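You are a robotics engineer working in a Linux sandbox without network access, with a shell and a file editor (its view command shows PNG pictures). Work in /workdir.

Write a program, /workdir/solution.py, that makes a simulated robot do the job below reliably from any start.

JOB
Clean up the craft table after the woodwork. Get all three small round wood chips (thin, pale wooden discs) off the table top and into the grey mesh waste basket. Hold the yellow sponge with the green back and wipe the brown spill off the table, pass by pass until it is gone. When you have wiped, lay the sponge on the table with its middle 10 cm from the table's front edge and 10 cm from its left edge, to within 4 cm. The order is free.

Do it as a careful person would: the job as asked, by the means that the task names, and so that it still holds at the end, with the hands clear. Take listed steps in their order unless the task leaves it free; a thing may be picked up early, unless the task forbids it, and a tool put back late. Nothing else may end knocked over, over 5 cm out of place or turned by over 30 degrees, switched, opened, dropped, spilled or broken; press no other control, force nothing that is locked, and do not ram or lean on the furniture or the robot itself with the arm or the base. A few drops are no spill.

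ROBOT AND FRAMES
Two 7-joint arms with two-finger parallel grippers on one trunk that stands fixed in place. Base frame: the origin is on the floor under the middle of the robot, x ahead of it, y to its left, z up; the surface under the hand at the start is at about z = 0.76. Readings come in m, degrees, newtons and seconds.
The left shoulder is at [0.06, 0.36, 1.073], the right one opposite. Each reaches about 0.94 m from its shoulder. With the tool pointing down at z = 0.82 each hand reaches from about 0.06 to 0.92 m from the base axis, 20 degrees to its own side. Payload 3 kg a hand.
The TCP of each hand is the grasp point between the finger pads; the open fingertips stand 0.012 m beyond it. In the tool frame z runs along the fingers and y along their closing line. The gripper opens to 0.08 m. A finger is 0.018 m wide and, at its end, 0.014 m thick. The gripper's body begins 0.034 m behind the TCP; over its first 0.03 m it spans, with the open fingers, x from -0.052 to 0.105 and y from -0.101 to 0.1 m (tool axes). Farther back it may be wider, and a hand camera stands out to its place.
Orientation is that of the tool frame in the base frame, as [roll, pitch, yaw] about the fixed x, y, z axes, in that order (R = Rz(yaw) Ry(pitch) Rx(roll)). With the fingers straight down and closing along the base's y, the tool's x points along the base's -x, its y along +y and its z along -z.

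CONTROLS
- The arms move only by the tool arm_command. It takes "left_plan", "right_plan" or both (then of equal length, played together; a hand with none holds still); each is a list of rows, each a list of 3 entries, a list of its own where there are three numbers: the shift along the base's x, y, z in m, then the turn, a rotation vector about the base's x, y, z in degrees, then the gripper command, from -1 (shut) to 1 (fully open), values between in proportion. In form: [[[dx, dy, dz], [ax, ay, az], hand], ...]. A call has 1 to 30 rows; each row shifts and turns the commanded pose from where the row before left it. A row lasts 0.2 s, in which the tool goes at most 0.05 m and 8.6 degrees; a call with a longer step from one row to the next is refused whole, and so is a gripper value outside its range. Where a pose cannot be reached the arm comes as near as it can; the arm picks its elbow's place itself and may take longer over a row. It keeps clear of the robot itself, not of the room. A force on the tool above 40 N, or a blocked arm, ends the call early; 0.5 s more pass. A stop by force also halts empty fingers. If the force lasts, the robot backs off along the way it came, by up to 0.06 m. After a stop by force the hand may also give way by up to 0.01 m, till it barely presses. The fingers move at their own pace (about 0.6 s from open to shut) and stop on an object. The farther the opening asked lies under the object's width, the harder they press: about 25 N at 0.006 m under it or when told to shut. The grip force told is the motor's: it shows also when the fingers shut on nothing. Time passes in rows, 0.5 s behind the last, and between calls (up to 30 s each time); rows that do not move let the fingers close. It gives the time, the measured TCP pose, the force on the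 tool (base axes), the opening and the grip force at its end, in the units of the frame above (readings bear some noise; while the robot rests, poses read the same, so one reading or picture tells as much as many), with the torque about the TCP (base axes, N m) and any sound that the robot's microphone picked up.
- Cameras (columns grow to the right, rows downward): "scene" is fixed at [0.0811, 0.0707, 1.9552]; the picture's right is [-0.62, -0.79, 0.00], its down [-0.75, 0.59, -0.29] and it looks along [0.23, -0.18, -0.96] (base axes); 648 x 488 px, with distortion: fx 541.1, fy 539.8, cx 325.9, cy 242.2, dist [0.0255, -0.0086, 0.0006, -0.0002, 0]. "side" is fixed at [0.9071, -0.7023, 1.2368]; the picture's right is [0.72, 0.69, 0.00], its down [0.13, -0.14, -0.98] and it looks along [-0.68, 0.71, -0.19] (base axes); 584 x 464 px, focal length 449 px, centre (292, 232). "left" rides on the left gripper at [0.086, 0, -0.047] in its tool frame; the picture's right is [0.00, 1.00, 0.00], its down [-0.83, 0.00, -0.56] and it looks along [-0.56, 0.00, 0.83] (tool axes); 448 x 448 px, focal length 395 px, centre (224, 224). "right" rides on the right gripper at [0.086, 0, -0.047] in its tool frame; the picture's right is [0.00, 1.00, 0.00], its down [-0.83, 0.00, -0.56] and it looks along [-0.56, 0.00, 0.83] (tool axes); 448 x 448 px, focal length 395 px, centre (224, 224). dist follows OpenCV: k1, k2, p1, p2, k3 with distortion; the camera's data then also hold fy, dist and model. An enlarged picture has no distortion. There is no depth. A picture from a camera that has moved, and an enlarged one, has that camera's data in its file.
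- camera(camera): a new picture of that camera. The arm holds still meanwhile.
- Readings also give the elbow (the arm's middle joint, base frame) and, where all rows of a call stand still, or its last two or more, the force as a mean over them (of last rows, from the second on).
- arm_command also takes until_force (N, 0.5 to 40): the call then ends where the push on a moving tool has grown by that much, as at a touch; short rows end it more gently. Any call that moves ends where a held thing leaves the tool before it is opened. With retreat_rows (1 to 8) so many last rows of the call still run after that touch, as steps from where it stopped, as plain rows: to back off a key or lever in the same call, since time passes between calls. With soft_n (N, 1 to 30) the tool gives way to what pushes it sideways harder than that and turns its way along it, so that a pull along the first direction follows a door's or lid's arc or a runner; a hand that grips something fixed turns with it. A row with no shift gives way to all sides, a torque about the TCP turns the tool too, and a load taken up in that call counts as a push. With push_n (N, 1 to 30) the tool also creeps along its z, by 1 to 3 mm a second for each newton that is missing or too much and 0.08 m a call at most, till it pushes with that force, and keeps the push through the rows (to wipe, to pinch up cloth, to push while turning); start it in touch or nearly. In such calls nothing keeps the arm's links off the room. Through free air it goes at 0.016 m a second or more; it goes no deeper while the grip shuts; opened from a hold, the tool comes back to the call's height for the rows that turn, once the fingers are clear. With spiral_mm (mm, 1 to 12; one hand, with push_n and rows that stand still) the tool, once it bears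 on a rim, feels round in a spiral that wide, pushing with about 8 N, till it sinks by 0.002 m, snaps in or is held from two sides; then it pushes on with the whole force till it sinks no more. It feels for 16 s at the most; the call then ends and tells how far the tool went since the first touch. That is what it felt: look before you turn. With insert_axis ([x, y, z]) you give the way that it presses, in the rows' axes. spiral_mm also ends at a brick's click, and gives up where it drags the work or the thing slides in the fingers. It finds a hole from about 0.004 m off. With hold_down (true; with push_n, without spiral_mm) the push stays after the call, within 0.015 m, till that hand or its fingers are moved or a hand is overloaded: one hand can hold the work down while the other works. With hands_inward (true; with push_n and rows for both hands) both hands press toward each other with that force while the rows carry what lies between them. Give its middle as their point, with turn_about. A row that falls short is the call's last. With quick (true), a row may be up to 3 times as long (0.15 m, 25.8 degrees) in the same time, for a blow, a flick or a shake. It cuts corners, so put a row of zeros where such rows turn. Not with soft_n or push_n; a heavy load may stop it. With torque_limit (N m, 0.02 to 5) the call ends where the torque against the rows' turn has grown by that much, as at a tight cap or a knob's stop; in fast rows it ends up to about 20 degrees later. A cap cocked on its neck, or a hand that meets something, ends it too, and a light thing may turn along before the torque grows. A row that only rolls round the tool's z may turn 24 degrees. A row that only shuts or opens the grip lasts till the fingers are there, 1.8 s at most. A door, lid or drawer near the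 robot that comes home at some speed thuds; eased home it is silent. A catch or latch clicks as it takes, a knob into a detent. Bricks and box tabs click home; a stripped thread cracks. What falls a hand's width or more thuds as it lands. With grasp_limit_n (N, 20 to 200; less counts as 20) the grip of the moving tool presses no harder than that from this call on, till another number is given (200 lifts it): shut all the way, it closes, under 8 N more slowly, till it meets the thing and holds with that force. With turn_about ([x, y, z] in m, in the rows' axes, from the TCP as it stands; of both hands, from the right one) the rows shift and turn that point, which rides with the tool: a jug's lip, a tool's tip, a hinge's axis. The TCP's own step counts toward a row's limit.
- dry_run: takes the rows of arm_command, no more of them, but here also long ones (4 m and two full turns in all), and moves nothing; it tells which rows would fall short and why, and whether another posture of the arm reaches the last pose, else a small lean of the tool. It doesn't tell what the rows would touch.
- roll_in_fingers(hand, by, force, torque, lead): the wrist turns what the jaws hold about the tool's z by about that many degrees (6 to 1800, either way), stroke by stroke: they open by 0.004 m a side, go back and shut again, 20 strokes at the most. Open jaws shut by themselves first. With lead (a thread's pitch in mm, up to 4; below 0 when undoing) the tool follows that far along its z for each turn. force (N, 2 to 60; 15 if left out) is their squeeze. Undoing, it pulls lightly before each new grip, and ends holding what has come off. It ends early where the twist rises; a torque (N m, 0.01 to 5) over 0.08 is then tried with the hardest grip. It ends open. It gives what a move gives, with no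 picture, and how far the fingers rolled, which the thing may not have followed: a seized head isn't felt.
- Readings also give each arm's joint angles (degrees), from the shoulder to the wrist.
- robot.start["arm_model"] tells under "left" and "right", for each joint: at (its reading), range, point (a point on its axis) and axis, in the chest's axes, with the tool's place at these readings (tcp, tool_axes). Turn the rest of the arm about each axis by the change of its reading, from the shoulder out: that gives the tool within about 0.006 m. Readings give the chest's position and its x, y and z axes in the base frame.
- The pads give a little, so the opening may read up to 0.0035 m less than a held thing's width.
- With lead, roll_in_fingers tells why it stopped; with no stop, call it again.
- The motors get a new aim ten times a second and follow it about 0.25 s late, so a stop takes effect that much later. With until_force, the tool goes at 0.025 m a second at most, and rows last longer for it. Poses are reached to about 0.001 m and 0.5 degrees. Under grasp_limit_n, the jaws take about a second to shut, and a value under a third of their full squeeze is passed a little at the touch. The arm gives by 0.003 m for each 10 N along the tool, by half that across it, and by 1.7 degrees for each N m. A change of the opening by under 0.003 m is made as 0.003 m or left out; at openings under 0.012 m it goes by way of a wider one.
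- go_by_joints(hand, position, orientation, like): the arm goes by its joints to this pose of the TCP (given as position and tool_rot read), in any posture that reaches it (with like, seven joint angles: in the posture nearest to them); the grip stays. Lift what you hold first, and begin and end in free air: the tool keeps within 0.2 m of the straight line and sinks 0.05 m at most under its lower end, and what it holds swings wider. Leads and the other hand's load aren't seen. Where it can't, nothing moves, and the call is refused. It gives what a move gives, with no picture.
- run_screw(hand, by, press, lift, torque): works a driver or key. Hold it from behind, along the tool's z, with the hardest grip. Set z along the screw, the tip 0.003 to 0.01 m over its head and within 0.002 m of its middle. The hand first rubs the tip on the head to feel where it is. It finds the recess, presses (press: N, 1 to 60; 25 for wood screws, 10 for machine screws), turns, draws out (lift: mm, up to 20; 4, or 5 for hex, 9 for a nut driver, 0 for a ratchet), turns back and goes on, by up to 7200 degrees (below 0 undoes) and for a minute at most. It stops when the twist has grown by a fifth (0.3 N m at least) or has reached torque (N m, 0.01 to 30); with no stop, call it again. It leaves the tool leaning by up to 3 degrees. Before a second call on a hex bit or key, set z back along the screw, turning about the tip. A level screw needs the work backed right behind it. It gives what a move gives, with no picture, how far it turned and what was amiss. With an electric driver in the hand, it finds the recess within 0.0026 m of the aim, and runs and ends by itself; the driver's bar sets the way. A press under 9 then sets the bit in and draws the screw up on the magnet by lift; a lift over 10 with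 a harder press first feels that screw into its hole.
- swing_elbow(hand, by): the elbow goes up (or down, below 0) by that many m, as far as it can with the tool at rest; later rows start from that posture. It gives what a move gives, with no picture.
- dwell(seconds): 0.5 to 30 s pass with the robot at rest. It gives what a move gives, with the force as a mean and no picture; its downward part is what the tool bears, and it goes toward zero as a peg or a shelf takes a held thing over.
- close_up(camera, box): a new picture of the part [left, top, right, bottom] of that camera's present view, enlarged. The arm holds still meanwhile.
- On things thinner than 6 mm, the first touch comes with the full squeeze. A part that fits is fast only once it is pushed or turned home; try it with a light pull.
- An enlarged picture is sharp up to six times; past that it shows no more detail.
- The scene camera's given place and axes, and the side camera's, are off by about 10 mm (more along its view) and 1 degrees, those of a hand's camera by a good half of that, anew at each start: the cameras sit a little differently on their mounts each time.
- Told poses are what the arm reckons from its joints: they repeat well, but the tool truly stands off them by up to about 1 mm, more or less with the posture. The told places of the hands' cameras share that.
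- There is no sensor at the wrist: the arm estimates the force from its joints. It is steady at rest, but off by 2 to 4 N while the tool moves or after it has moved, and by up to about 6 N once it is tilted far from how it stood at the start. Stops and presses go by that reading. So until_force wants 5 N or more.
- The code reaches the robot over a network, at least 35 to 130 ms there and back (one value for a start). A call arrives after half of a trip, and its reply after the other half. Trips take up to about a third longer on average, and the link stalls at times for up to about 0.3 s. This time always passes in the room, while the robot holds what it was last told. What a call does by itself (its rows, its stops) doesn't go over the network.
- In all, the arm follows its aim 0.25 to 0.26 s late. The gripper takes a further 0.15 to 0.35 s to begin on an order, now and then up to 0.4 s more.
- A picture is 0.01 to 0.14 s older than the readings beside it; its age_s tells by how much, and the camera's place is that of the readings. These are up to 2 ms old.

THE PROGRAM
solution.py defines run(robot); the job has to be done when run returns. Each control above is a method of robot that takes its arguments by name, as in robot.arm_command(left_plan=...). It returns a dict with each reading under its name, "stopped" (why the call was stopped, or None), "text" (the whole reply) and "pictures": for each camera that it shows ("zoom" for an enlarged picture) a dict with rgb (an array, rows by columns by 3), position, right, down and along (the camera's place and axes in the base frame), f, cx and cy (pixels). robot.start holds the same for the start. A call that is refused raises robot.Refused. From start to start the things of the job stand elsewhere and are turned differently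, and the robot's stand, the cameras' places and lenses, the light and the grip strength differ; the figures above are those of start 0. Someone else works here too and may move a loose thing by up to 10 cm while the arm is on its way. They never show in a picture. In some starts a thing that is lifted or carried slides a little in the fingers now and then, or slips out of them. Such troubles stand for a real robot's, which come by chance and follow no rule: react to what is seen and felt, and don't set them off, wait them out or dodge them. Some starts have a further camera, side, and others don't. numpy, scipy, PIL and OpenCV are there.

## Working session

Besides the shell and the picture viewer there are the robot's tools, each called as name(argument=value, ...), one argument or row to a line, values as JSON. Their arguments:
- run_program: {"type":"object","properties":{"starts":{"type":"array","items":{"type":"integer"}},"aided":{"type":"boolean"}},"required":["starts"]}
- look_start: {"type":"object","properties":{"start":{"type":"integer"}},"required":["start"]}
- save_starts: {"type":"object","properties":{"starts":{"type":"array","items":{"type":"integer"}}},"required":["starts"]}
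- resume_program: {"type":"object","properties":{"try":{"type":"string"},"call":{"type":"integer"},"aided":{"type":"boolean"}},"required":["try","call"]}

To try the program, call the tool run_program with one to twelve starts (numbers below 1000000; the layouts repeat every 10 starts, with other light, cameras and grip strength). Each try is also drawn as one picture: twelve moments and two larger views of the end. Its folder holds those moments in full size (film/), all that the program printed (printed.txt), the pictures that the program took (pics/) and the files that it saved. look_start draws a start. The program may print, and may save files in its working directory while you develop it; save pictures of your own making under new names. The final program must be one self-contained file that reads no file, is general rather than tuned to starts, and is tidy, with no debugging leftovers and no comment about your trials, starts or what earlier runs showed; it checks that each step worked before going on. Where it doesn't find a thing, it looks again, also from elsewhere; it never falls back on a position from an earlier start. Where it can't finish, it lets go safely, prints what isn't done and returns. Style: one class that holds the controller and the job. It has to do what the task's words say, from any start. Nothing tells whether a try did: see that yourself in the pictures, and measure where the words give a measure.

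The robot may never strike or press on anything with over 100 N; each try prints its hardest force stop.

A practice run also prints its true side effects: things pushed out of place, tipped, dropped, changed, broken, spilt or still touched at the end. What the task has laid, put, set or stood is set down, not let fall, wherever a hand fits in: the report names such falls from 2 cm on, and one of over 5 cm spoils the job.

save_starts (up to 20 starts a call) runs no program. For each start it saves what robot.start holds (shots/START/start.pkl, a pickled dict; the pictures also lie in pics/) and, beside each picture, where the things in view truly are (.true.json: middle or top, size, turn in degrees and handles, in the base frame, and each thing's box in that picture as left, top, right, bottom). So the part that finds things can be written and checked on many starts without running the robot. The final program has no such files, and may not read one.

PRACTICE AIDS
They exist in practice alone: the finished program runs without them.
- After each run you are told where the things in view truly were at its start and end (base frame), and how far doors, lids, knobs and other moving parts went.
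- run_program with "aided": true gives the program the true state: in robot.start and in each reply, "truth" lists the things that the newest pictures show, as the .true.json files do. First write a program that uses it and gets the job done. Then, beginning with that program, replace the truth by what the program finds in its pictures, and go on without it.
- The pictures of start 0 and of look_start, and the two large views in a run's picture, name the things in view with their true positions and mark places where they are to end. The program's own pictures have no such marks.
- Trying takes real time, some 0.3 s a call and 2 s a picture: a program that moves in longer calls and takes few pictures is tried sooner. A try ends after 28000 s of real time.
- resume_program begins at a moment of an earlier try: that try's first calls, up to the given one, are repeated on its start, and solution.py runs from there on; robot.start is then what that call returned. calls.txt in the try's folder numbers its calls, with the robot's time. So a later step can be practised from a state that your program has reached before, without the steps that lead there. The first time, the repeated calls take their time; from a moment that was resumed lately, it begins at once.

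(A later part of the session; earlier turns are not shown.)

View /workdir/sheet_a.png

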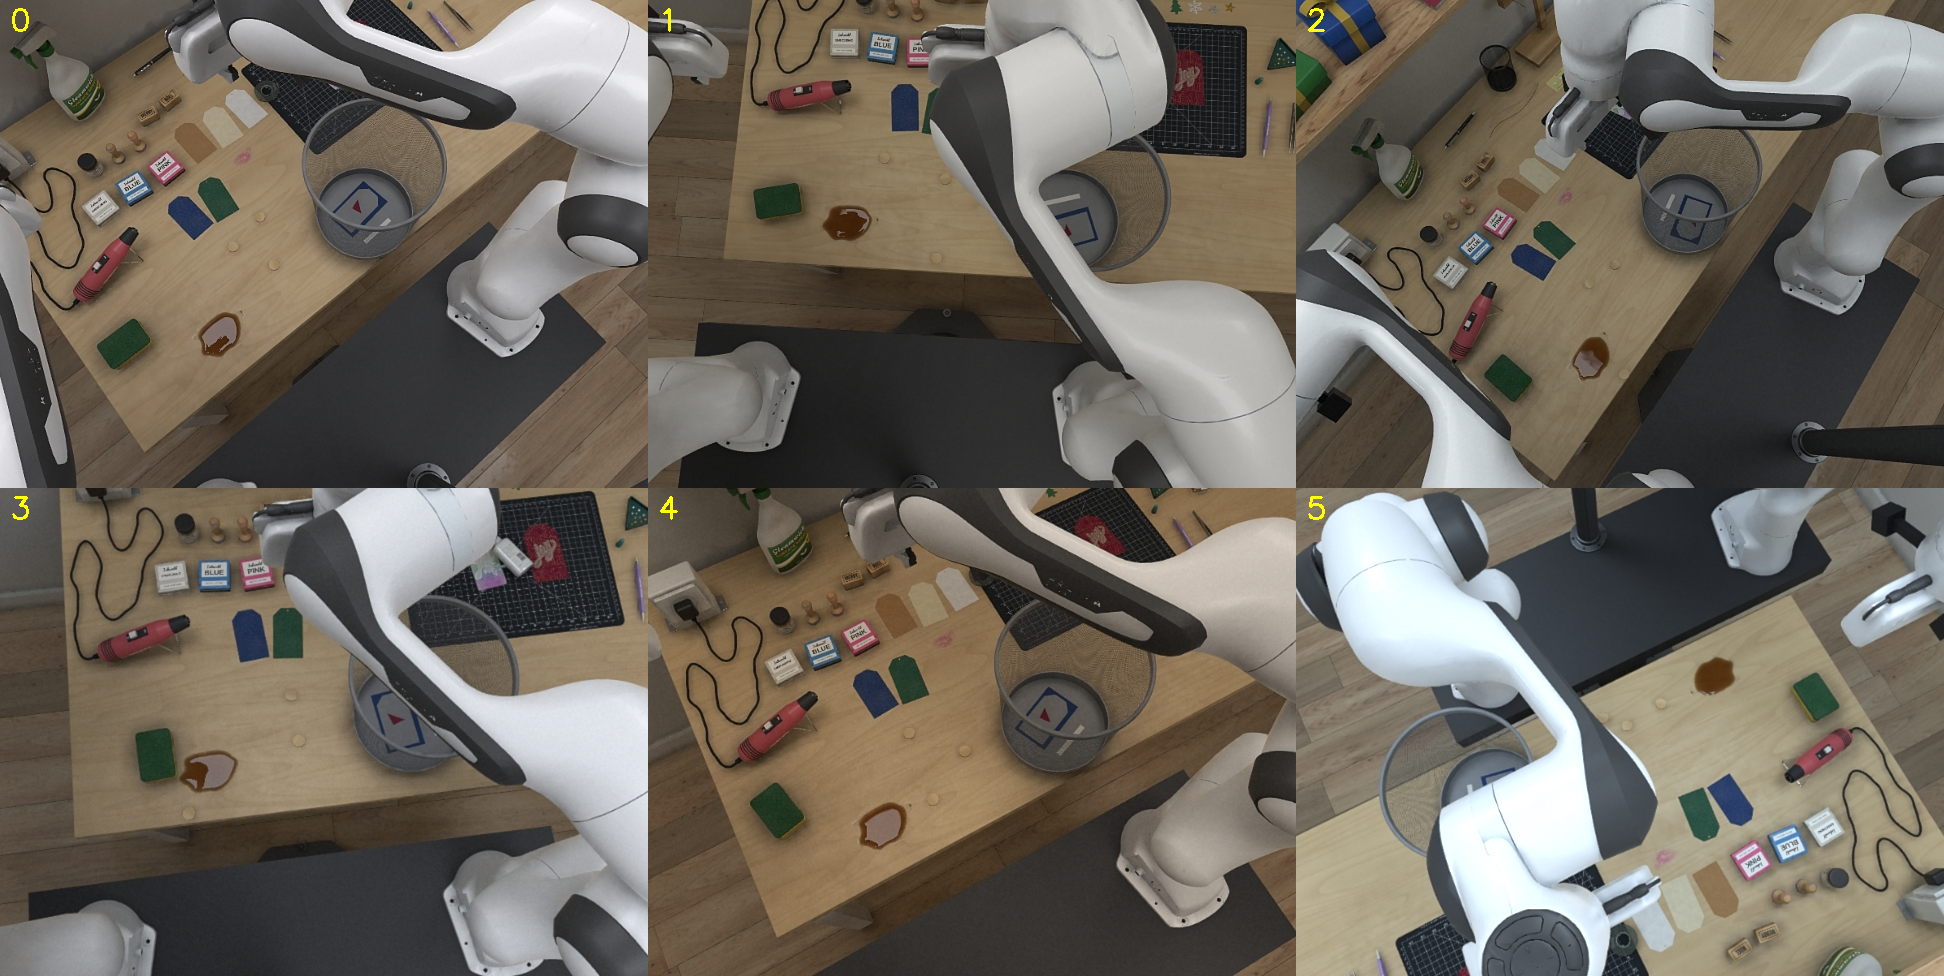

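View /workdir/sheet_b.png

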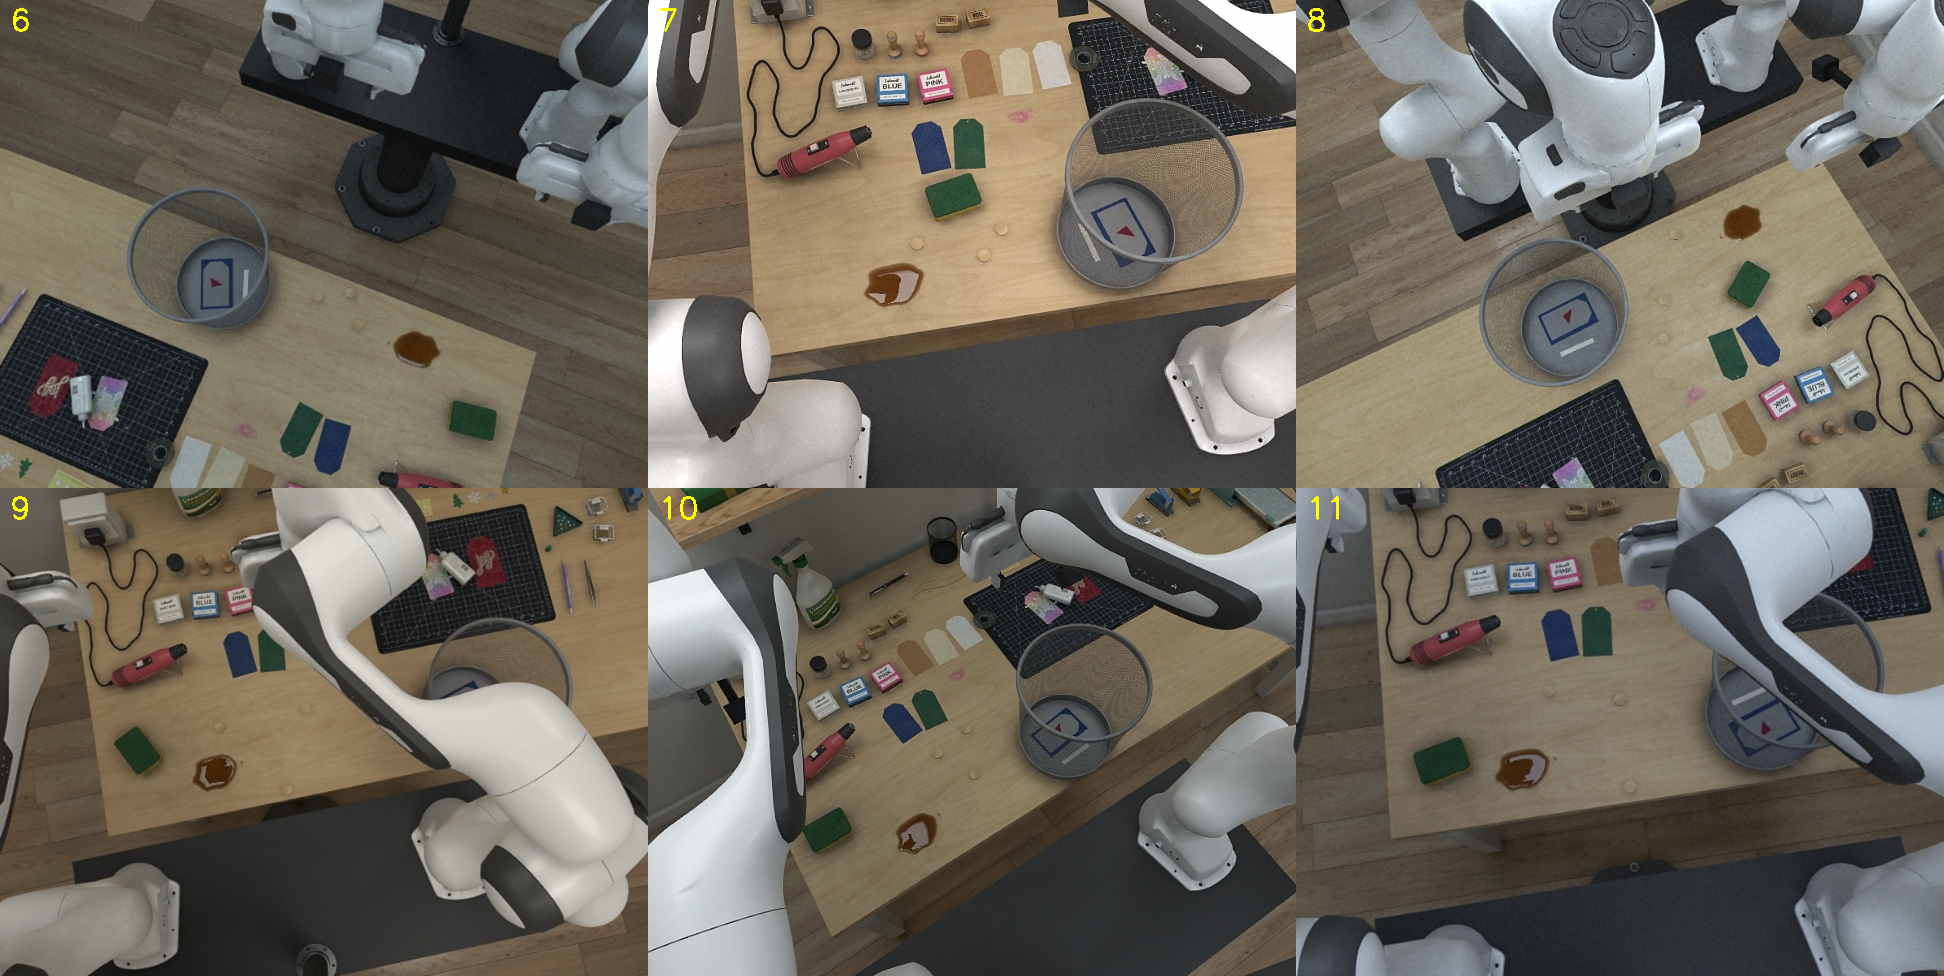

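View /workdir/sheet_c.png

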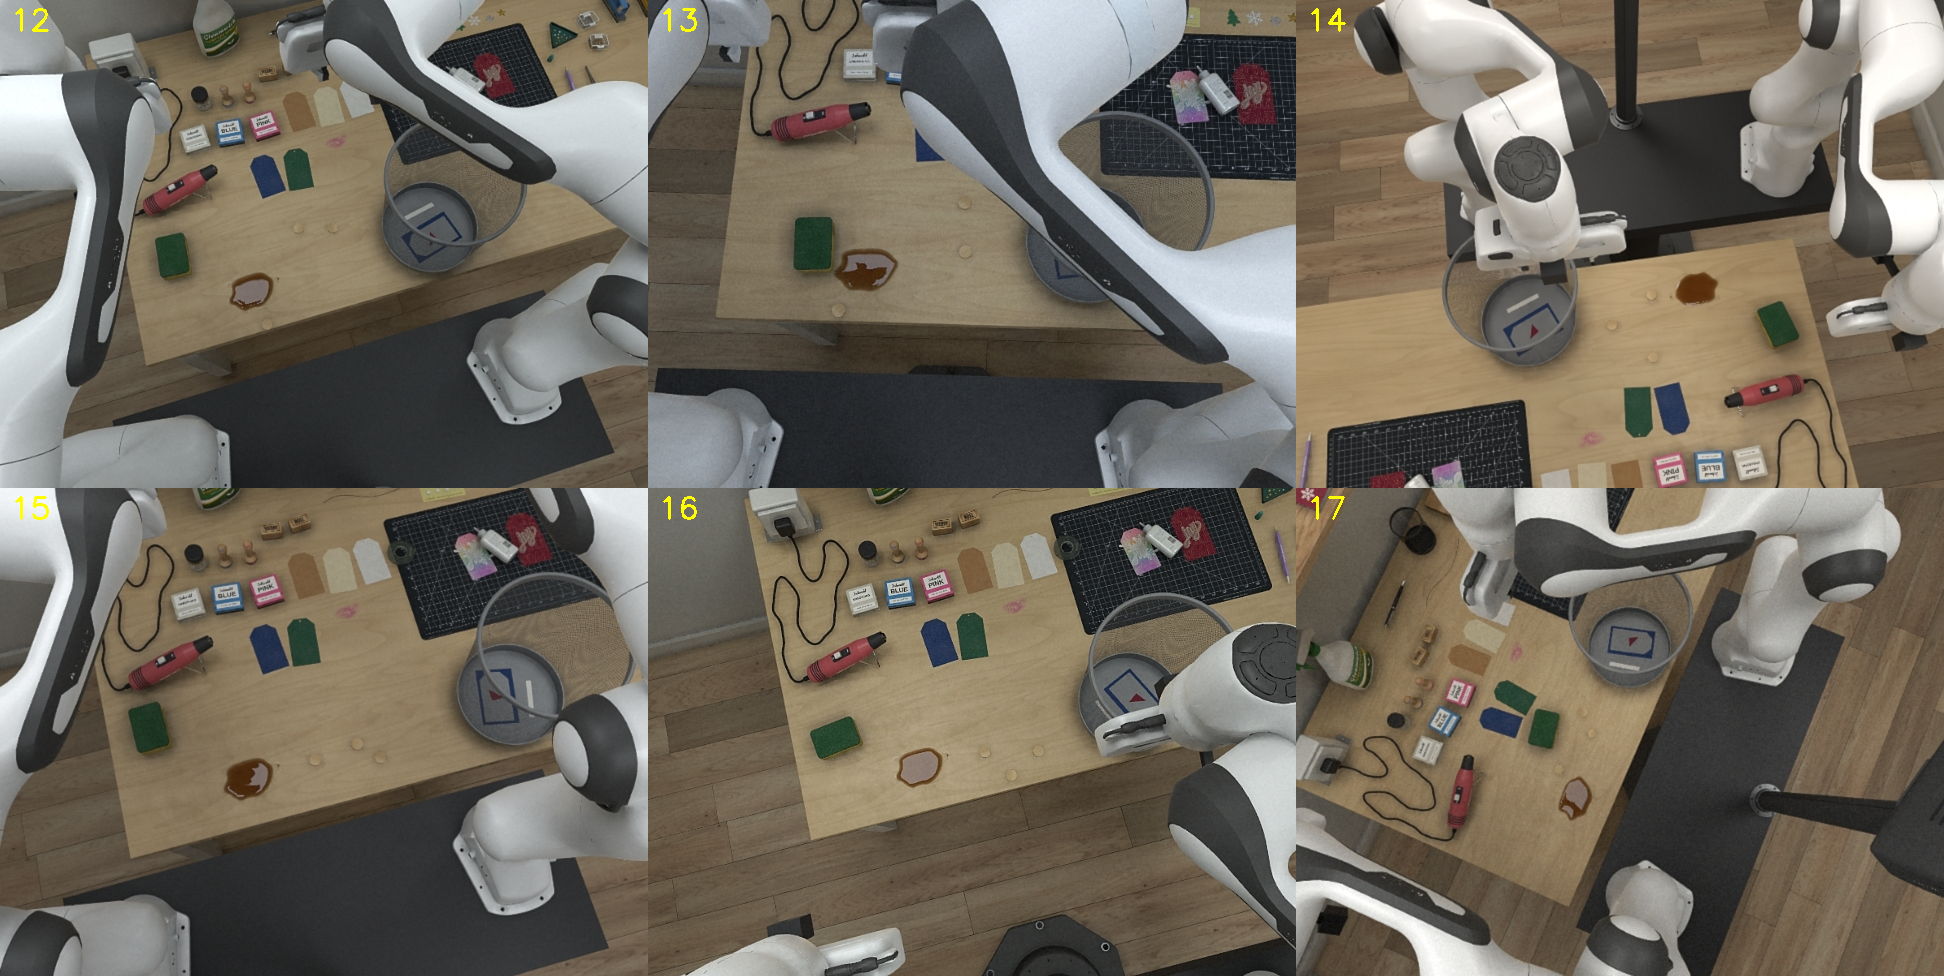

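```bash
cd /workdir; cat > sheet2.py <<'E'
import pickle, numpy as np, cv2, json
ims=[]
for i in range(12):
    s=pickle.load(open(f'shots/{i}/start.pkl','rb'))
    im=s['pictures']['left']['rgb'][:,:,::-1].copy()
    cv2.putText(im,str(i),(10,30),0,1,(0,255,255),2)
    ims.append(im)
cv2.imwrite(f'sheet_l.png',np.vstack([np.hstack(ims[k:k+4]) for k in (0,4,8)]))
for i in range(20):
    s=pickle.load(open(f'shots/{i}/start.pkl','rb'))
    print(i,{k:v for k,v in s['pictures']['left'].items() if k in('f','cx','cy','dist','fy')}, s['left_joint angles'], s['right_joint angles'],s['left_tool_rot'])
E
python3 sheet2.py; cat shots/0/pics/000_left.true.json
```

```text
0 {'f': 394.7, 'cx': 224.0, 'cy': 224.0} [6.6, -24.8, 3.7, 107.2, 1.6, 97.5, 10.1] [16.8, -12.5, 9.4, 89.5, 2.1, 102.8, 26.4] [-180.0, 0.0, -180.0]
1 {'f': 394.7, 'cx': 224.0, 'cy': 224.0} [1.6, -20.7, 3.2, 106.8, 1.1, 93.8, 4.7] [22.4, -9.3, 6.3, 84.9, 1.0, 104.3, 28.9] [-180.0, 0.0, -180.0]
2 {'f': 394.7, 'cx': 224.0, 'cy': 224.0} [-4.5, -5.4, -0.2, 82.6, -0.1, 102.9, -4.7] [24.9, -8.0, 6.0, 86.8, 0.9, 101.1, 31.1] [179.9, 0.0, -180.0]
3 {'f': 394.7, 'cx': 224.0, 'cy': 224.0} [-3.4, -6.0, 0.2, 90.9, 0.0, 95.1, -3.2] [21.1, -12.5, 7.8, 97.4, 1.7, 95.1, 28.9] [-180.0, 0.0, 180.0]
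4 {'f': 394.7, 'cx': 224.0, 'cy': 224.0} [6.2, -16.2, 1.2, 106.8, 0.4, 89.5, 7.3] [17.6, -12.4, 9.3, 91.2, 2.1, 101.0, 27.1] [-180.0, -0.1, -180.0]
5 {'f': 394.7, 'cx': 224.0, 'cy': 224.0} [19.4, -13.0, 6.6, 89.3, 1.5, 103.6, 26.1] [-2.0, -0.4, 2.2, 81.8, 0.0, 98.6, 0.2] [-180.0, 0.0, 180.0]
6 {'f': 394.7, 'cx': 224.0, 'cy': 224.0} [7.6, -19.8, 2.9, 109.1, 1.0, 90.6, 10.4] [25.9, -6.2, 5.6, 82.4, 0.6, 103.7, 31.6] [180.0, 0.0, -179.9]
7 {'f': 394.7, 'cx': 224.0, 'cy': 224.0} [3.9, -7.7, -3.2, 97.3, -0.4, 90.2, 0.7] [29.5, -3.8, 5.4, 84.4, 0.4, 99.3, 35.0] [-179.9, 0.1, -180.0]
8 {'f': 394.7, 'cx': 224.0, 'cy': 224.0} [14.7, -12.1, 9.8, 103.2, 2.0, 88.7, 24.3] [12.0, -18.2, 9.0, 94.7, 2.9, 103.3, 21.3] [-180.0, 0.0, 180.0]
9 {'f': 394.7, 'cx': 224.0, 'cy': 224.0} [8.4, -21.2, 5.9, 99.8, 2.2, 101.3, 14.2] [18.3, -14.5, 8.4, 97.2, 2.1, 97.2, 26.7] [180.0, 0.0, 180.0]
10 {'f': 394.7, 'cx': 224.0, 'cy': 224.0} [6.4, -15.7, 5.8, 97.2, 1.8, 98.5, 12.4] [13.3, -19.3, 8.8, 100.6, 2.9, 98.5, 22.1] [-179.8, -0.1, -179.8]
11 {'f': 394.7, 'cx': 224.0, 'cy': 224.0} [0.5, -7.6, 1.2, 87.4, 0.2, 100.2, 1.7] [21.1, -13.0, 8.4, 101.1, 1.9, 91.7, 29.4] [-180.0, 0.0, -180.0]
12 {'f': 394.7, 'cx': 224.0, 'cy': 224.0} [8.3, -27.0, 6.4, 104.9, 3.0, 102.0, 14.7] [23.4, -10.6, 6.8, 93.6, 1.3, 96.9, 30.2] [-180.0, 0.0, 180.0]
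13 {'f': 394.7, 'cx': 224.0, 'cy': 224.0} [5.9, -24.7, 6.4, 107.8, 2.7, 96.9, 12.0] [32.6, -11.3, 7.7, 89.1, 1.5, 102.1, 40.4] [180.0, -0.1, 180.0]
14 {'f': 394.7, 'cx': 224.0, 'cy': 224.0} [7.2, -4.7, 0.6, 96.0, 0.1, 88.7, 7.8] [11.3, -18.8, 8.9, 94.5, 3.0, 104.1, 20.5] [180.0, 0.0, -180.0]
15 {'f': 394.7, 'cx': 224.0, 'cy': 224.0} [9.9, -13.5, 10.8, 97.3, 2.5, 95.9, 20.7] [-0.4, -7.9, -1.0, 90.4, -0.1, 97.5, -1.4] [180.0, 0.0, 180.0]
16 {'f': 394.7, 'cx': 224.0, 'cy': 224.0} [6.5, -28.1, 1.9, 107.1, 0.9, 101.1, 8.4] [15.9, 1.4, 4.8, 86.2, -0.1, 92.4, 20.8] [180.0, -0.1, -180.0]
17 {'f': 394.7, 'cx': 224.0, 'cy': 224.0} [-2.2, -6.6, -1.6, 84.0, -0.2, 102.7, -3.8] [18.4, -11.7, 9.1, 91.0, 1.9, 100.7, 27.8] [-180.0, 0.0, 180.0]
18 {'f': 394.7, 'cx': 224.0, 'cy': 224.0} [16.9, -17.5, 9.6, 108.7, 2.8, 88.5, 25.9] [10.3, -18.8, 9.8, 95.2, 3.2, 103.5, 20.4] [180.0, 0.0, 180.0]
19 {'f': 394.7, 'cx': 224.0, 'cy': 224.0} [9.5, -22.9, 7.7, 99.3, 3.1, 103.4, 17.3] [18.3, -3.3, 4.7, 80.6, 0.3, 102.6, 23.1] [180.0, -0.1, -180.0]
{"time_s": 0.0, "things": [{"name": "wooden disc", "centre": [0.392, -0.042, 0.762], "size": [0.025, 0.025, 0.004], "yaw": 157.0, "tilt": 0, "foot_top_z": [0.76, 0.764]}, {"name": "waste paper basket", "centre": [0.354, -0.272, 0.905], "size": [0.26, 0.26, 0.29], "yaw": 179.0, "tilt": 0, "foot_top_z": [0.76, 1.05]}, {"name": "wooden disc", "centre": [0.503, -0.086, 0.762], "size": [0.025, 0.025, 0.004], "yaw": -33.0, "tilt": 0, "foot_top_z": [0.76, 0.764]}, {"name": "wooden disc", "centre": [0.485, 0.004, 0.762], "size": [0.025, 0.025, 0.004], "yaw": -165.0, "tilt": 0, "foot_top_z": [0.76, 0.764], "box": [25, 46, 44, 65]}, {"name": "sponge", "centre": [0.451, 0.306, 0.776], "corners": [[0.481, 0.261, 0.763], [0.481, 0.351, 0.789], [0.421, 0.351, 0.763], [0.421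, 0.261, 0.763]], "top_z": 0.792, "box": [210, 2, 283, 58]}, {"name": "table front strip", "top": [0.385, -0.5, 0.76], "size": [1.6, 0.24], "yaw": -90.0}]}
```

View /workdir/sheet_l.png

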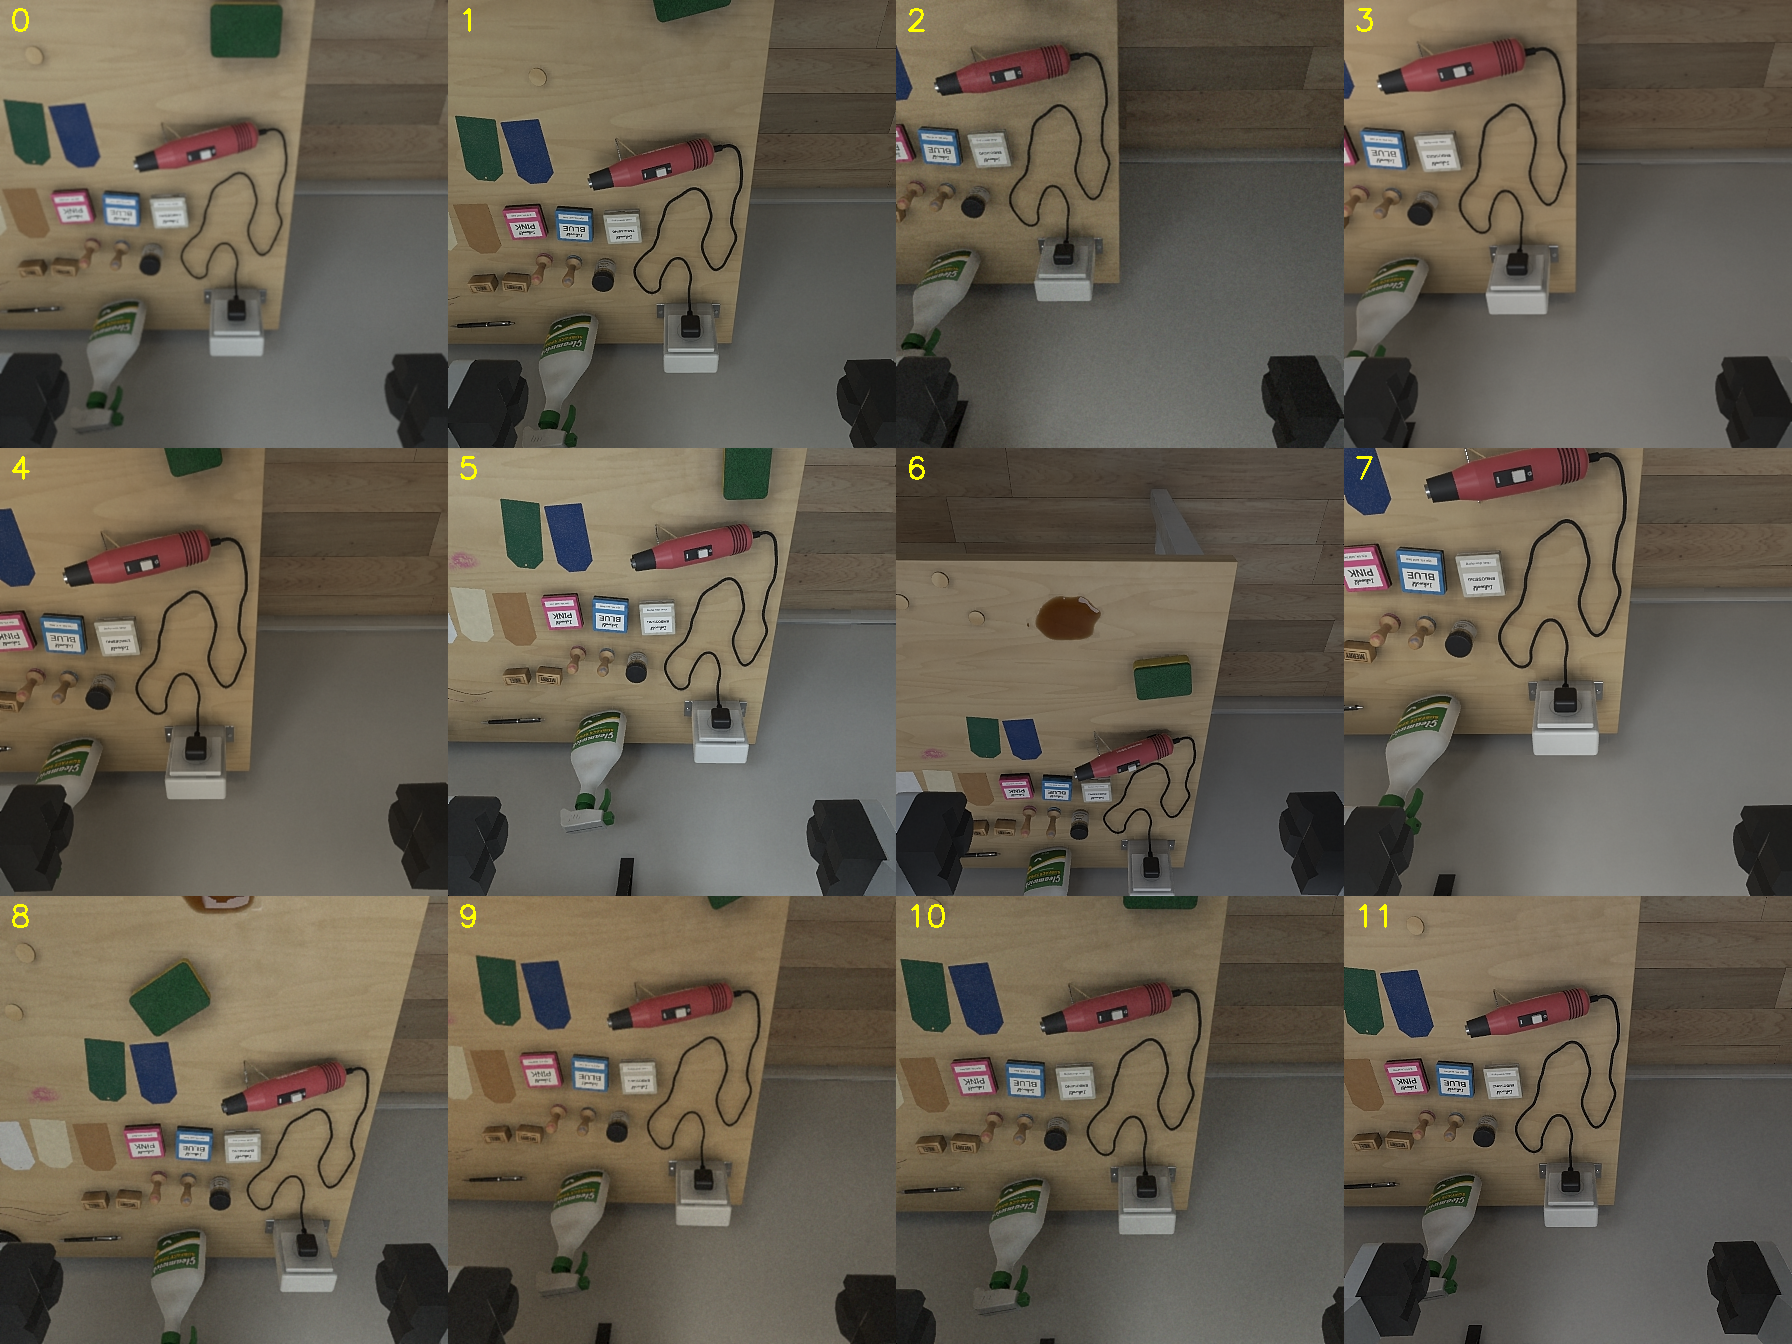

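```bash
cd /workdir; cat > base_exp.py <<'E'
import numpy as np, cv2, pickle
from scipy.spatial.transform import Rotation as Rot
R0=np.diag([-1.,1,-1])
def ori(head,tilt=0):
    return Rot.from_euler('ZY',[head,-tilt],degrees=True).as_matrix()@R0
class X:
    def __init__(s,robot):
        s.r=robot; s.s=robot.start; s.grip={'left':1,'right':1}; s.n=0; s.log=[]
        s.truth=robot.start.get('truth')
    def upd(s,o):
        s.s={**s.s,**o}
        if o.get('truth'): s.truth=o['truth']
        return o
    def pose(s,h):
        return np.array(s.s[h+'_position']),Rot.from_euler('xyz',s.s[h+'_tool_rot'],degrees=True).as_matrix()
    def move(s,h,p,R=None,g=None,step=.045,**kw):
        p0,Ra=s.pose(h)
        if R is None: R=Ra
        if g is not None: s.grip[h]=g
        d=np.array(p)-p0; a=Rot.from_matrix(R@Ra.T).as_rotvec(degrees=True)
        n=int(max(1,np.ceil(np.linalg.norm(d)/step),np.ceil(np.linalg.norm(a)/8)))
        rows=[[list(d/n),list(a/n),s.grip[h]]]*n
        for i in range(0,n,30):
            o=s.upd(s.r.arm_command(**{h+'_plan':rows[i:i+30]},**kw))
            if o['stopped']: break
        s.show(h,p,o)
        return o
    def show(s,h,p,o):
        print(round(o['t'],1),h,'err',np.round((s.pose(h)[0]-p)*1000,1),'pos',s.s[h+'_position'],s.s[h+'_tool_rot'],'F',s.s[h+'_wrist_force'],'w',s.s[h+'_grip_width'],s.s[h+'_gripper_force'],'q',s.s[h+'_joint angles'],o['stopped'],list(o.get('pictures',{})))
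    def hand(s,h,g,**kw):
        s.grip[h]=g
        o=s.upd(s.r.arm_command(**{h+'_plan':[[[0,0,0],[0,0,0],g]]},**kw)); s.show(h,s.pose(h)[0],o); return o
    def snap(s,c,tag):
        o=s.upd(s.r.camera(camera=c))
        pickle.dump({'pic':o['pictures'][c],'state':{k:v for k,v in s.s.items() if k not in('pictures',)},'truth':s.truth},open(f'{s.n:02d}_{tag}_{c}.pkl','wb'))
        cv2.imwrite(f'{s.n:02d}_{tag}_{c}.png',o['pictures'][c]['rgb'][:,:,::-1]); s.n+=1
        return o
    def things(s,name):
        T=s.truth['things'] if isinstance(s.truth,dict) else s.truth
        return [t for t in T if t['name']==name]
E
cat base_exp.py > solution.py; cat >> solution.py <<'E'
def run(robot):
    x=X(robot)
    print(robot.start['truth'])
    discs=[np.array(t['centre']) for t in x.things('wooden disc')]
    B=np.array(x.things('waste paper basket')[0]['centre'])
    S=x.things('sponge')[0]
    o=x.move('right',[.28,-.68,1.36],ori(-30))
    print(o['text']); print(o.keys())
    x.snap('scene','parked')
    x.move('left',[.45,.2,1.3],ori(0,-34)); x.snap('left','survey')
    x.move('left',[.45,-.1,1.3],ori(-40,-20)); x.snap('left','survey')
    d=discs[0]
    head=np.degrees(np.arctan2(*(B-d)[1::-1]))
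    x.move('left',[d[0],d[1]+.06,1.1],ori(head,5))
    x.move('left',[d[0],d[1]+.03,.88],ori(head,5)); x.snap('left','hover')
    x.move('left',[d[0],d[1],.80],ori(head,5)); x.snap('left','low')
    o=x.move('left',[d[0],d[1],.765],ori(head,5),g=.2,until_force=6); print(o['text'])
    x.snap('left','touch'); x.snap('side','touch')
    p,_=x.pose('left')
    x.move('left',p+[0,0,.001])
    x.hand('left',-1); x.snap('left','closed')
    x.move('left',[d[0],d[1]+.03,.85]); x.snap('left','lifted')
    x.move('left',[d[0],d[1]+.03,1.1])
    x.move('left',[B[0],B[1],1.1],ori(-65,5)); x.snap('left','over'); x.snap('side','over')
    o=x.hand('left',1); print(o['text']); x.snap('left','dropped');x.snap('scene','dropped')
    print(x.things('wooden disc'))
    x.move('left',[.45,.2,1.1],ori(0))
    c=np.array(S['centre'])
    x.move('left',[c[0],c[1],.9],ori(-90)); x.snap('left','sponge')
    x.move('left',[c[0],c[1],.787],ori(-90)); x.snap('left','sponge')
    x.hand('left',0.25); x.snap('left','sponge')
    x.move('left',[c[0],c[1],.85]); x.snap('left','sponge');x.snap('side','sponge')
    x.move('left',[.36,.15,.82])
    o=x.move('left',[.36,.15,.77],until_force=6); print(o['text']);x.snap('side','sponge')
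E
```

```text
(no output)
```

run_program(
  starts=[0],
  aided=true,
)

```text
start 0: the program ran to its end; ended at 39 s after 39 calls; force stops 1, the hardest at 40 N; side effects: sponge is still touched; sponge was laid on the spill, not wiped over it; picture: runs/002_start0/film.png
truly, at the start (base frame, m): wooden disc middle [0.392, -0.042, 0.762], turned 157.0 degrees; waste paper basket middle [0.354, -0.272, 0.905], turned 179.0 degrees; wooden disc middle [0.503, -0.086, 0.762], turned -33.0 degrees; wooden disc middle [0.485, 0.004, 0.762], turned -165.0 degrees; sponge middle [0.451, 0.306, 0.776]; table front strip top [0.385, -0.5, 0.76], turned -90.0 degrees
truly, at the end (base frame, m): wooden disc middle [0.355, -0.272, 0.766], turned -167.0 degrees; waste paper basket middle [0.354, -0.272, 0.905], turned 179.0 degrees; wooden disc middle [0.503, -0.086, 0.762], turned -33.0 degrees; wooden disc middle [0.485, 0.004, 0.762], turned -165.0 degrees; sponge middle [0.361, 0.149, 0.776]; table front strip top [0.385, -0.5, 0.76], turned -90.0 degrees; embossing heat tool middle [0.609, 0.237, 0.787], turned -82.0 degrees; heat tool switch middle [0.607, 0.25, 0.833], slid to -0.0 (shut 0.0, open 0.01); blue blank tag middle [0.61, 0.038, 0.76], turned -85.0 degrees; green blank tag middle [0.605, -0.038, 0.76], turned -96.0 degrees; blue ink pad lid middle [0.74, 0.095, 0.774], turned -95.0 degrees; blue ink pad middle [0.74, 0.095, 0.767], turned -95.0 degrees; embossing ink pad lid middle [0.745, 0.18, 0.774], turned -87.0 degrees; embossing ink pad middle [0.745, 0.18, 0.767], turned -87.0 degrees; pink ink pad lid middle [0.735, 0.01, 0.774], turned -86.0 degrees; pink ink pad middle [0.735, 0.01, 0.767], turned -86.0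 degrees
truly, parts that move: heat tool switch slides from 0 (shut) to 10 (open) mm: -0 at the start, -0 to -0 on the way, -0 at the end
025, 0.004], 'yaw': -33.0, 'tilt': 0, 'foot_top_z': [0.76, 0.764]}, {'name': 'wooden disc', 'centre': [0.485, 0.004, 0.762], 'size': [0.025, 0.025, 0.004], 'yaw': -165.0, 'tilt': 0, 'foot_top_z': [0.76, 0.764]}]
27.8 left err [ 0.5 -0.5  0.2] pos [0.4505, 0.1995, 1.1002] [179.9, 0.2, 179.9] F [0.5, 0.4, -0.4] w 0.08 0.1 q [10.6, -23.7, 10.7, 138.5, 4.6, 64.8, 18.4] None []
30.7 left err [ 0.2  0.3 -0.8] pos [0.4512, 0.3063, 0.8992] [-179.9, 0.0, 89.8] F [1.1, 0.3, -1.3] w 0.08 0.1 q [17.5, -7.2, -10.2, 156.8, -2.5, 30.4, -80.6] None []
32.0 left err [-0.4 -0.5  0.5] pos [0.4506, 0.3055, 0.7875] [-179.8, -0.1, 90.0] F [0.3, -0.9, -0.8] w 0.08 0.0 q [15.8, 14.6, -6.0, 155.3, 8.3, 10.4, -88.1] None []
33.3 left err [0. 0. 0.] pos [0.4505, 0.3056, 0.7879] [-179.9, -0.1, 90.0] F [0.9, -0.1, 0.0] w 0.0517 4.1 q [15.9, 14.5, -6.1, 155.4, 8.2, 10.4, -88.0] None []
34.5 left err [ 0.1  0.4 -0.4] pos [0.4511, 0.3064, 0.8496] [-179.9, -0.1, 90.0] F [1.1, 1.0, -2.5] w 0.0514 3.9 q [18.3, 1.9, -10.3, 157.2, 0.7, 21.1, -82.6] None []
36.3 left err [-0.6 -0.3  0.1] pos [0.3594, 0.1497, 0.8201] [-179.9, -0.2, 90.1] F [0.0, 0.1, -2.1] w 0.0514 3.6 q [32.4, 4.7, 2.4, 161.7, -1.5, 13.8, -53.7] None []
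38.7 left err [ 0.8 -0.8 14.3] pos [0.3608, 0.1492, 0.7843] [-180.0, 0.1, 90.0] F [0.5, -0.2, 1.7] w 0.0506 4.6 q [35.2, 12.9, -0.1, 160.1, 0.7, 7.0, -55.6] stopped in row 2 (left hand): the force on the tool changed by as much as was asked; the commanded pose now lies on the row's line, as far along as the tool got []
t: 38.7
left_position: [0.3608, 0.1492, 0.7843]
left_tool_rot: [-180.0, 0.1, 90.0]
left_wrist_force: [0.5, -0.2, 1.7]
left_moment: [0.08, 0.02, 0.19]
left_grip_width: 0.0506
left_gripper_force: 4.6
left_joint angles: [35.2, 12.9, -0.1, 160.1, 0.7, 7.0, -55.6]
left_elbow: [0.183, 0.2729, 1.363]
right_position: [0.2805, -0.6796, 1.3602]
right_tool_rot: [-179.9, 0.0, 150.2]
right_wrist_force: [-1.0, 0.6, -0.6]
right_moment: [0.07, -0.16, 0.05]
right_grip_width: 0.08
right_gripper_force: 0.0
right_joint angles: [-1.7, -31.9, -33.6, 99.3, -17.9, 107.4, -6.7]
right_elbow: [-0.05, -0.402, 1.378]
left joints allow a turn about the tool's z of: [200.0, -220.0]
chest position: [-0.0001, 0.0001, 1.073]
chest axes: [[1.0, 0.0, 0.0002], [0.0, 1.0, -0.0001], [-0.0002, 0.0001, 1.0]]
stops so far: 1, the hardest at 40 N
stopped in row 2 (left hand): the force on the tool changed by as much as was asked; the commanded pose now lies on the row's line, as far along as the tool got
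```

```bash
cd /workdir; ls runs/002_start0 runs/002_start0/*/ | head -90; cut -c1-260 runs/002_start0/printed.txt | grep -v '^right_\|^chest\|^left_' | head -50
```

```text
runs/002_start0:
00_parked_scene.pkl
00_parked_scene.png
01_survey_left.pkl
01_survey_left.png
02_survey_left.pkl
02_survey_left.png
03_hover_left.pkl
03_hover_left.png
04_low_left.pkl
04_low_left.png
05_touch_left.pkl
05_touch_left.png
06_touch_side.pkl
06_touch_side.png
07_closed_left.pkl
07_closed_left.png
08_lifted_left.pkl
08_lifted_left.png
09_over_left.pkl
09_over_left.png
10_over_side.pkl
10_over_side.png
11_dropped_left.pkl
11_dropped_left.png
12_dropped_scene.pkl
12_dropped_scene.png
13_sponge_left.pkl
13_sponge_left.png
14_sponge_left.pkl
14_sponge_left.png
15_sponge_left.pkl
15_sponge_left.png
16_sponge_left.pkl
16_sponge_left.png
17_sponge_side.pkl
17_sponge_side.png
18_sponge_side.pkl
18_sponge_side.png
calls.txt
film
film.png
pics
printed.txt
solution.py

runs/002_start0/film/:
00_0s.png
01_4s.png
02_4s.png
03_11s.png
04_17s.png
05_23s.png
06_23s.png
07_25s.png
08_31s.png
09_36s.png
10_36s.png
11_39s.png

runs/002_start0/pics/:
000_left.json
000_left.png
000_right.json
000_right.png
000_scene.json
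000_scene.png
000_side.json
000_side.png
002_scene.json
002_scene.png
004_left.json
004_left.png
006_left.json
006_left.png
010_left.json
010_left.png
012_left.json
012_left.png
014_left.json
014_left.png
015_side.json
015_side.png
019_left.json
019_left.png
021_left.json
021_left.png
025_left.json
025_left.png
026_side.json
[{'name': 'wooden disc', 'centre': [0.392, -0.042, 0.762], 'size': [0.025, 0.025, 0.004], 'yaw': 157.0, 'tilt': 0, 'foot_top_z': [0.76, 0.764]}, {'name': 'waste paper basket', 'centre': [0.354, -0.272, 0.905], 'size': [0.26, 0.26, 0.29], 'yaw': 179.0, 'tilt': 
3.9 right err [0.5 0.4 0.2] pos [0.2805, -0.6796, 1.3602] [-179.9, 0.0, 150.2] F [-2.2, 1.4, 0.5] w 0.08 0.1 q [-1.6, -32.1, -33.6, 99.3, -18.0, 107.4, -6.7] None []
t: 3.9
right joints allow a turn about the tool's z of: [140.0, -260.0]
dict_keys(['stopped', 'text', 't', 'left_position', 'left_tool_rot', 'left_wrist_force', 'left_moment', 'left_grip_width', 'left_gripper_force', 'left_joint angles', 'left_elbow', 'right_position', 'right_tool_rot', 'right_wrist_force', 'right_moment', 'right_
5.8 left err [ 0.5 -0.1 -0.1] pos [0.4505, 0.1999, 1.2999] [179.8, -33.8, 179.7] F [0.7, 1.0, -2.0] w 0.08 0.1 q [9.1, 0.4, 7.4, 82.5, 11.4, 129.3, 20.9] None []
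8.0 left err [-1.8 46.7 -0.4] pos [0.4482, -0.0533, 1.2996] [-179.1, -22.0, 146.2] F [-0.5, 0.5, -2.0] w 0.08 0.1 q [39.0, 39.9, 18.0, 21.8, -4.3, 140.1, 18.7] None []
10.9 left err [ 0.6  1.2 -0.5] pos [0.3926, 0.0192, 1.0995] [179.9, 4.5, 80.4] F [0.1, 0.6, -0.3] w 0.08 0.1 q [23.1, -16.0, 19.9, 131.3, 10.4, 61.6, -62.0] None []
12.5 left err [ 0.3 -0.1  0.2] pos [0.3923, -0.0121, 0.8802] [-179.8, 5.4, 81.0] F [0.0, 0.8, -1.1] w 0.08 0.0 q [24.6, 10.4, 22.4, 140.0, 0.9, 27.3, -53.2] None []
13.6 left err [-0.5 -0.5 -0.9] pos [0.3915, -0.0425, 0.7991] [180.0, 4.9, 80.5] F [0.8, 0.2, -1.6] w 0.08 0.0 q [31.4, 25.3, 16.6, 134.1, -9.8, 18.8, -44.0] None []
15.6 left err [0.5 0.1 8. ] pos [0.3925, -0.0419, 0.773] [180.0, 4.9, 80.5] F [0.2, -0.2, -0.9] w 0.0479 0.1 q [32.9, 29.3, 14.6, 133.1, -11.6, 15.8, -42.9] stopped in row 1 (left hand): the force on the tool passed its limit at 40 N (the readings are from aft
t: 15.6
left joints allow a turn about the tool's z of: [200.0, -210.0]
stops so far: 1, the hardest at 40 N
stopped in row 1 (left hand): the force on the tool passed its limit at 40 N (the readings are from after the stop); the commanded pose is now the measured one
16.6 left err [-0.1  0.1  0. ] pos [0.3924, -0.0418, 0.774] [179.9, 5.0, 80.5] F [-0.1, -0.3, -1.4] w 0.0481 0.0 q [32.8, 29.2, 14.7, 133.1, -11.6, 15.8, -42.9] None []
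18.3 left err [0. 0. 0.] pos [0.3924, -0.0418, 0.7741] [179.9, 5.0, 80.5] F [-0.1, -0.3, -1.3] w 0.0237 24.7 q [32.8, 29.2, 14.7, 133.2, -11.6, 15.8, -42.9] None []
19.4 left err [-0.3  0.4 -0.3] pos [0.3917, -0.0116, 0.8497] [179.9, 5.0, 80.6] F [0.4, 0.2, -1.8] w 0.0237 24.6 q [24.0, 15.1, 22.3, 140.0, -4.4, 23.1, -49.9] None []
21.3 left err [ 0.3 -1.2 -0.1] pos [0.3923, -0.0132, 1.0999] [180.0, 4.9, 80.5] F [0.6, 0.3, -1.8] w 0.0237 25.1 q [21.1, -12.2, 24.6, 127.4, 10.3, 61.2, -58.9] None []
23.1 left err [ 0.1  0.5 -0.2] pos [0.3541, -0.2715, 1.0998] [-179.9, 4.8, 115.3] F [0.7, 0.6, -0.7] w 0.0237 24.5 q [39.8, 26.4, 32.1, 83.3, -14.8, 69.6, 8.5] None []
24.7 left err [0. 0. 0.] pos [0.3536, -0.2712, 1.0998] [-179.9, 4.9, 115.2] F [0.6, 0.7, -0.2] w 0.08 0.1 q [39.7, 26.2, 32.2, 83.6, -14.7, 69.4, 8.4] None []
t: 24.7
left joints allow a turn about the tool's z of: [230.0, -120.0]
heard: thud
stops so far: 1, the hardest at 40 N
[{'name': 'wooden disc', 'centre': [0.355, -0.272, 0.766], 'size': [0.025, 0.025, 0.004], 'yaw': -167.0, 'tilt': 0, 'foot_top_z': [0.764, 0.768]}, {'name': 'wooden disc', 'centre': [0.503, -0.086, 0.762], 'size': [0.025, 0.025, 0.004], 'yaw': -33.0, 'tilt': 0,
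27.8 left err [ 0.5 -0.5  0.2] pos [0.4505, 0.1995, 1.1002] [179.9, 0.2, 179.9] F [0.5, 0.4, -0.4] w 0.08 0.1 q [10.6, -23.7, 10.7, 138.5, 4.6, 64.8, 18.4] None []
30.7 left err [ 0.2  0.3 -0.8] pos [0.4512, 0.3063, 0.8992] [-179.9, 0.0, 89.8] F [1.1, 0.3, -1.3] w 0.08 0.1 q [17.5, -7.2, -10.2, 156.8, -2.5, 30.4, -80.6] None []
32.0 left err [-0.4 -0.5  0.5] pos [0.4506, 0.3055, 0.7875] [-179.8, -0.1, 90.0] F [0.3, -0.9, -0.8] w 0.08 0.0 q [15.8, 14.6, -6.0, 155.3, 8.3, 10.4, -88.1] None []
33.3 left err [0. 0. 0.] pos [0.4505, 0.3056, 0.7879] [-179.9, -0.1, 90.0] F [0.9, -0.1, 0.0] w 0.0517 4.1 q [15.9, 14.5, -6.1, 155.4, 8.2, 10.4, -88.0] None []
34.5 left err [ 0.1  0.4 -0.4] pos [0.4511, 0.3064, 0.8496] [-179.9, -0.1, 90.0] F [1.1, 1.0, -2.5] w 0.0514 3.9 q [18.3, 1.9, -10.3, 157.2, 0.7, 21.1, -82.6] None []
36.3 left err [-0.6 -0.3  0.1] pos [0.3594, 0.1497, 0.8201] [-179.9, -0.2, 90.1] F [0.0, 0.1, -2.1] w 0.0514 3.6 q [32.4, 4.7, 2.4, 161.7, -1.5, 13.8, -53.7] None []
38.7 left err [ 0.8 -0.8 14.3] pos [0.3608, 0.1492, 0.7843] [-180.0, 0.1, 90.0] F [0.5, -0.2, 1.7] w 0.0506 4.6 q [35.2, 12.9, -0.1, 160.1, 0.7, 7.0, -55.6] stopped in row 2 (left hand): the force on the tool changed by as much as was asked; the commanded pose
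t: 38.7
left joints allow a turn about the tool's z of: [200.0, -220.0]
stops so far: 1, the hardest at 40 N
stopped in row 2 (left hand): the force on the tool changed by as much as was asked; the commanded pose now lies on the row's line, as far along as the tool got
```

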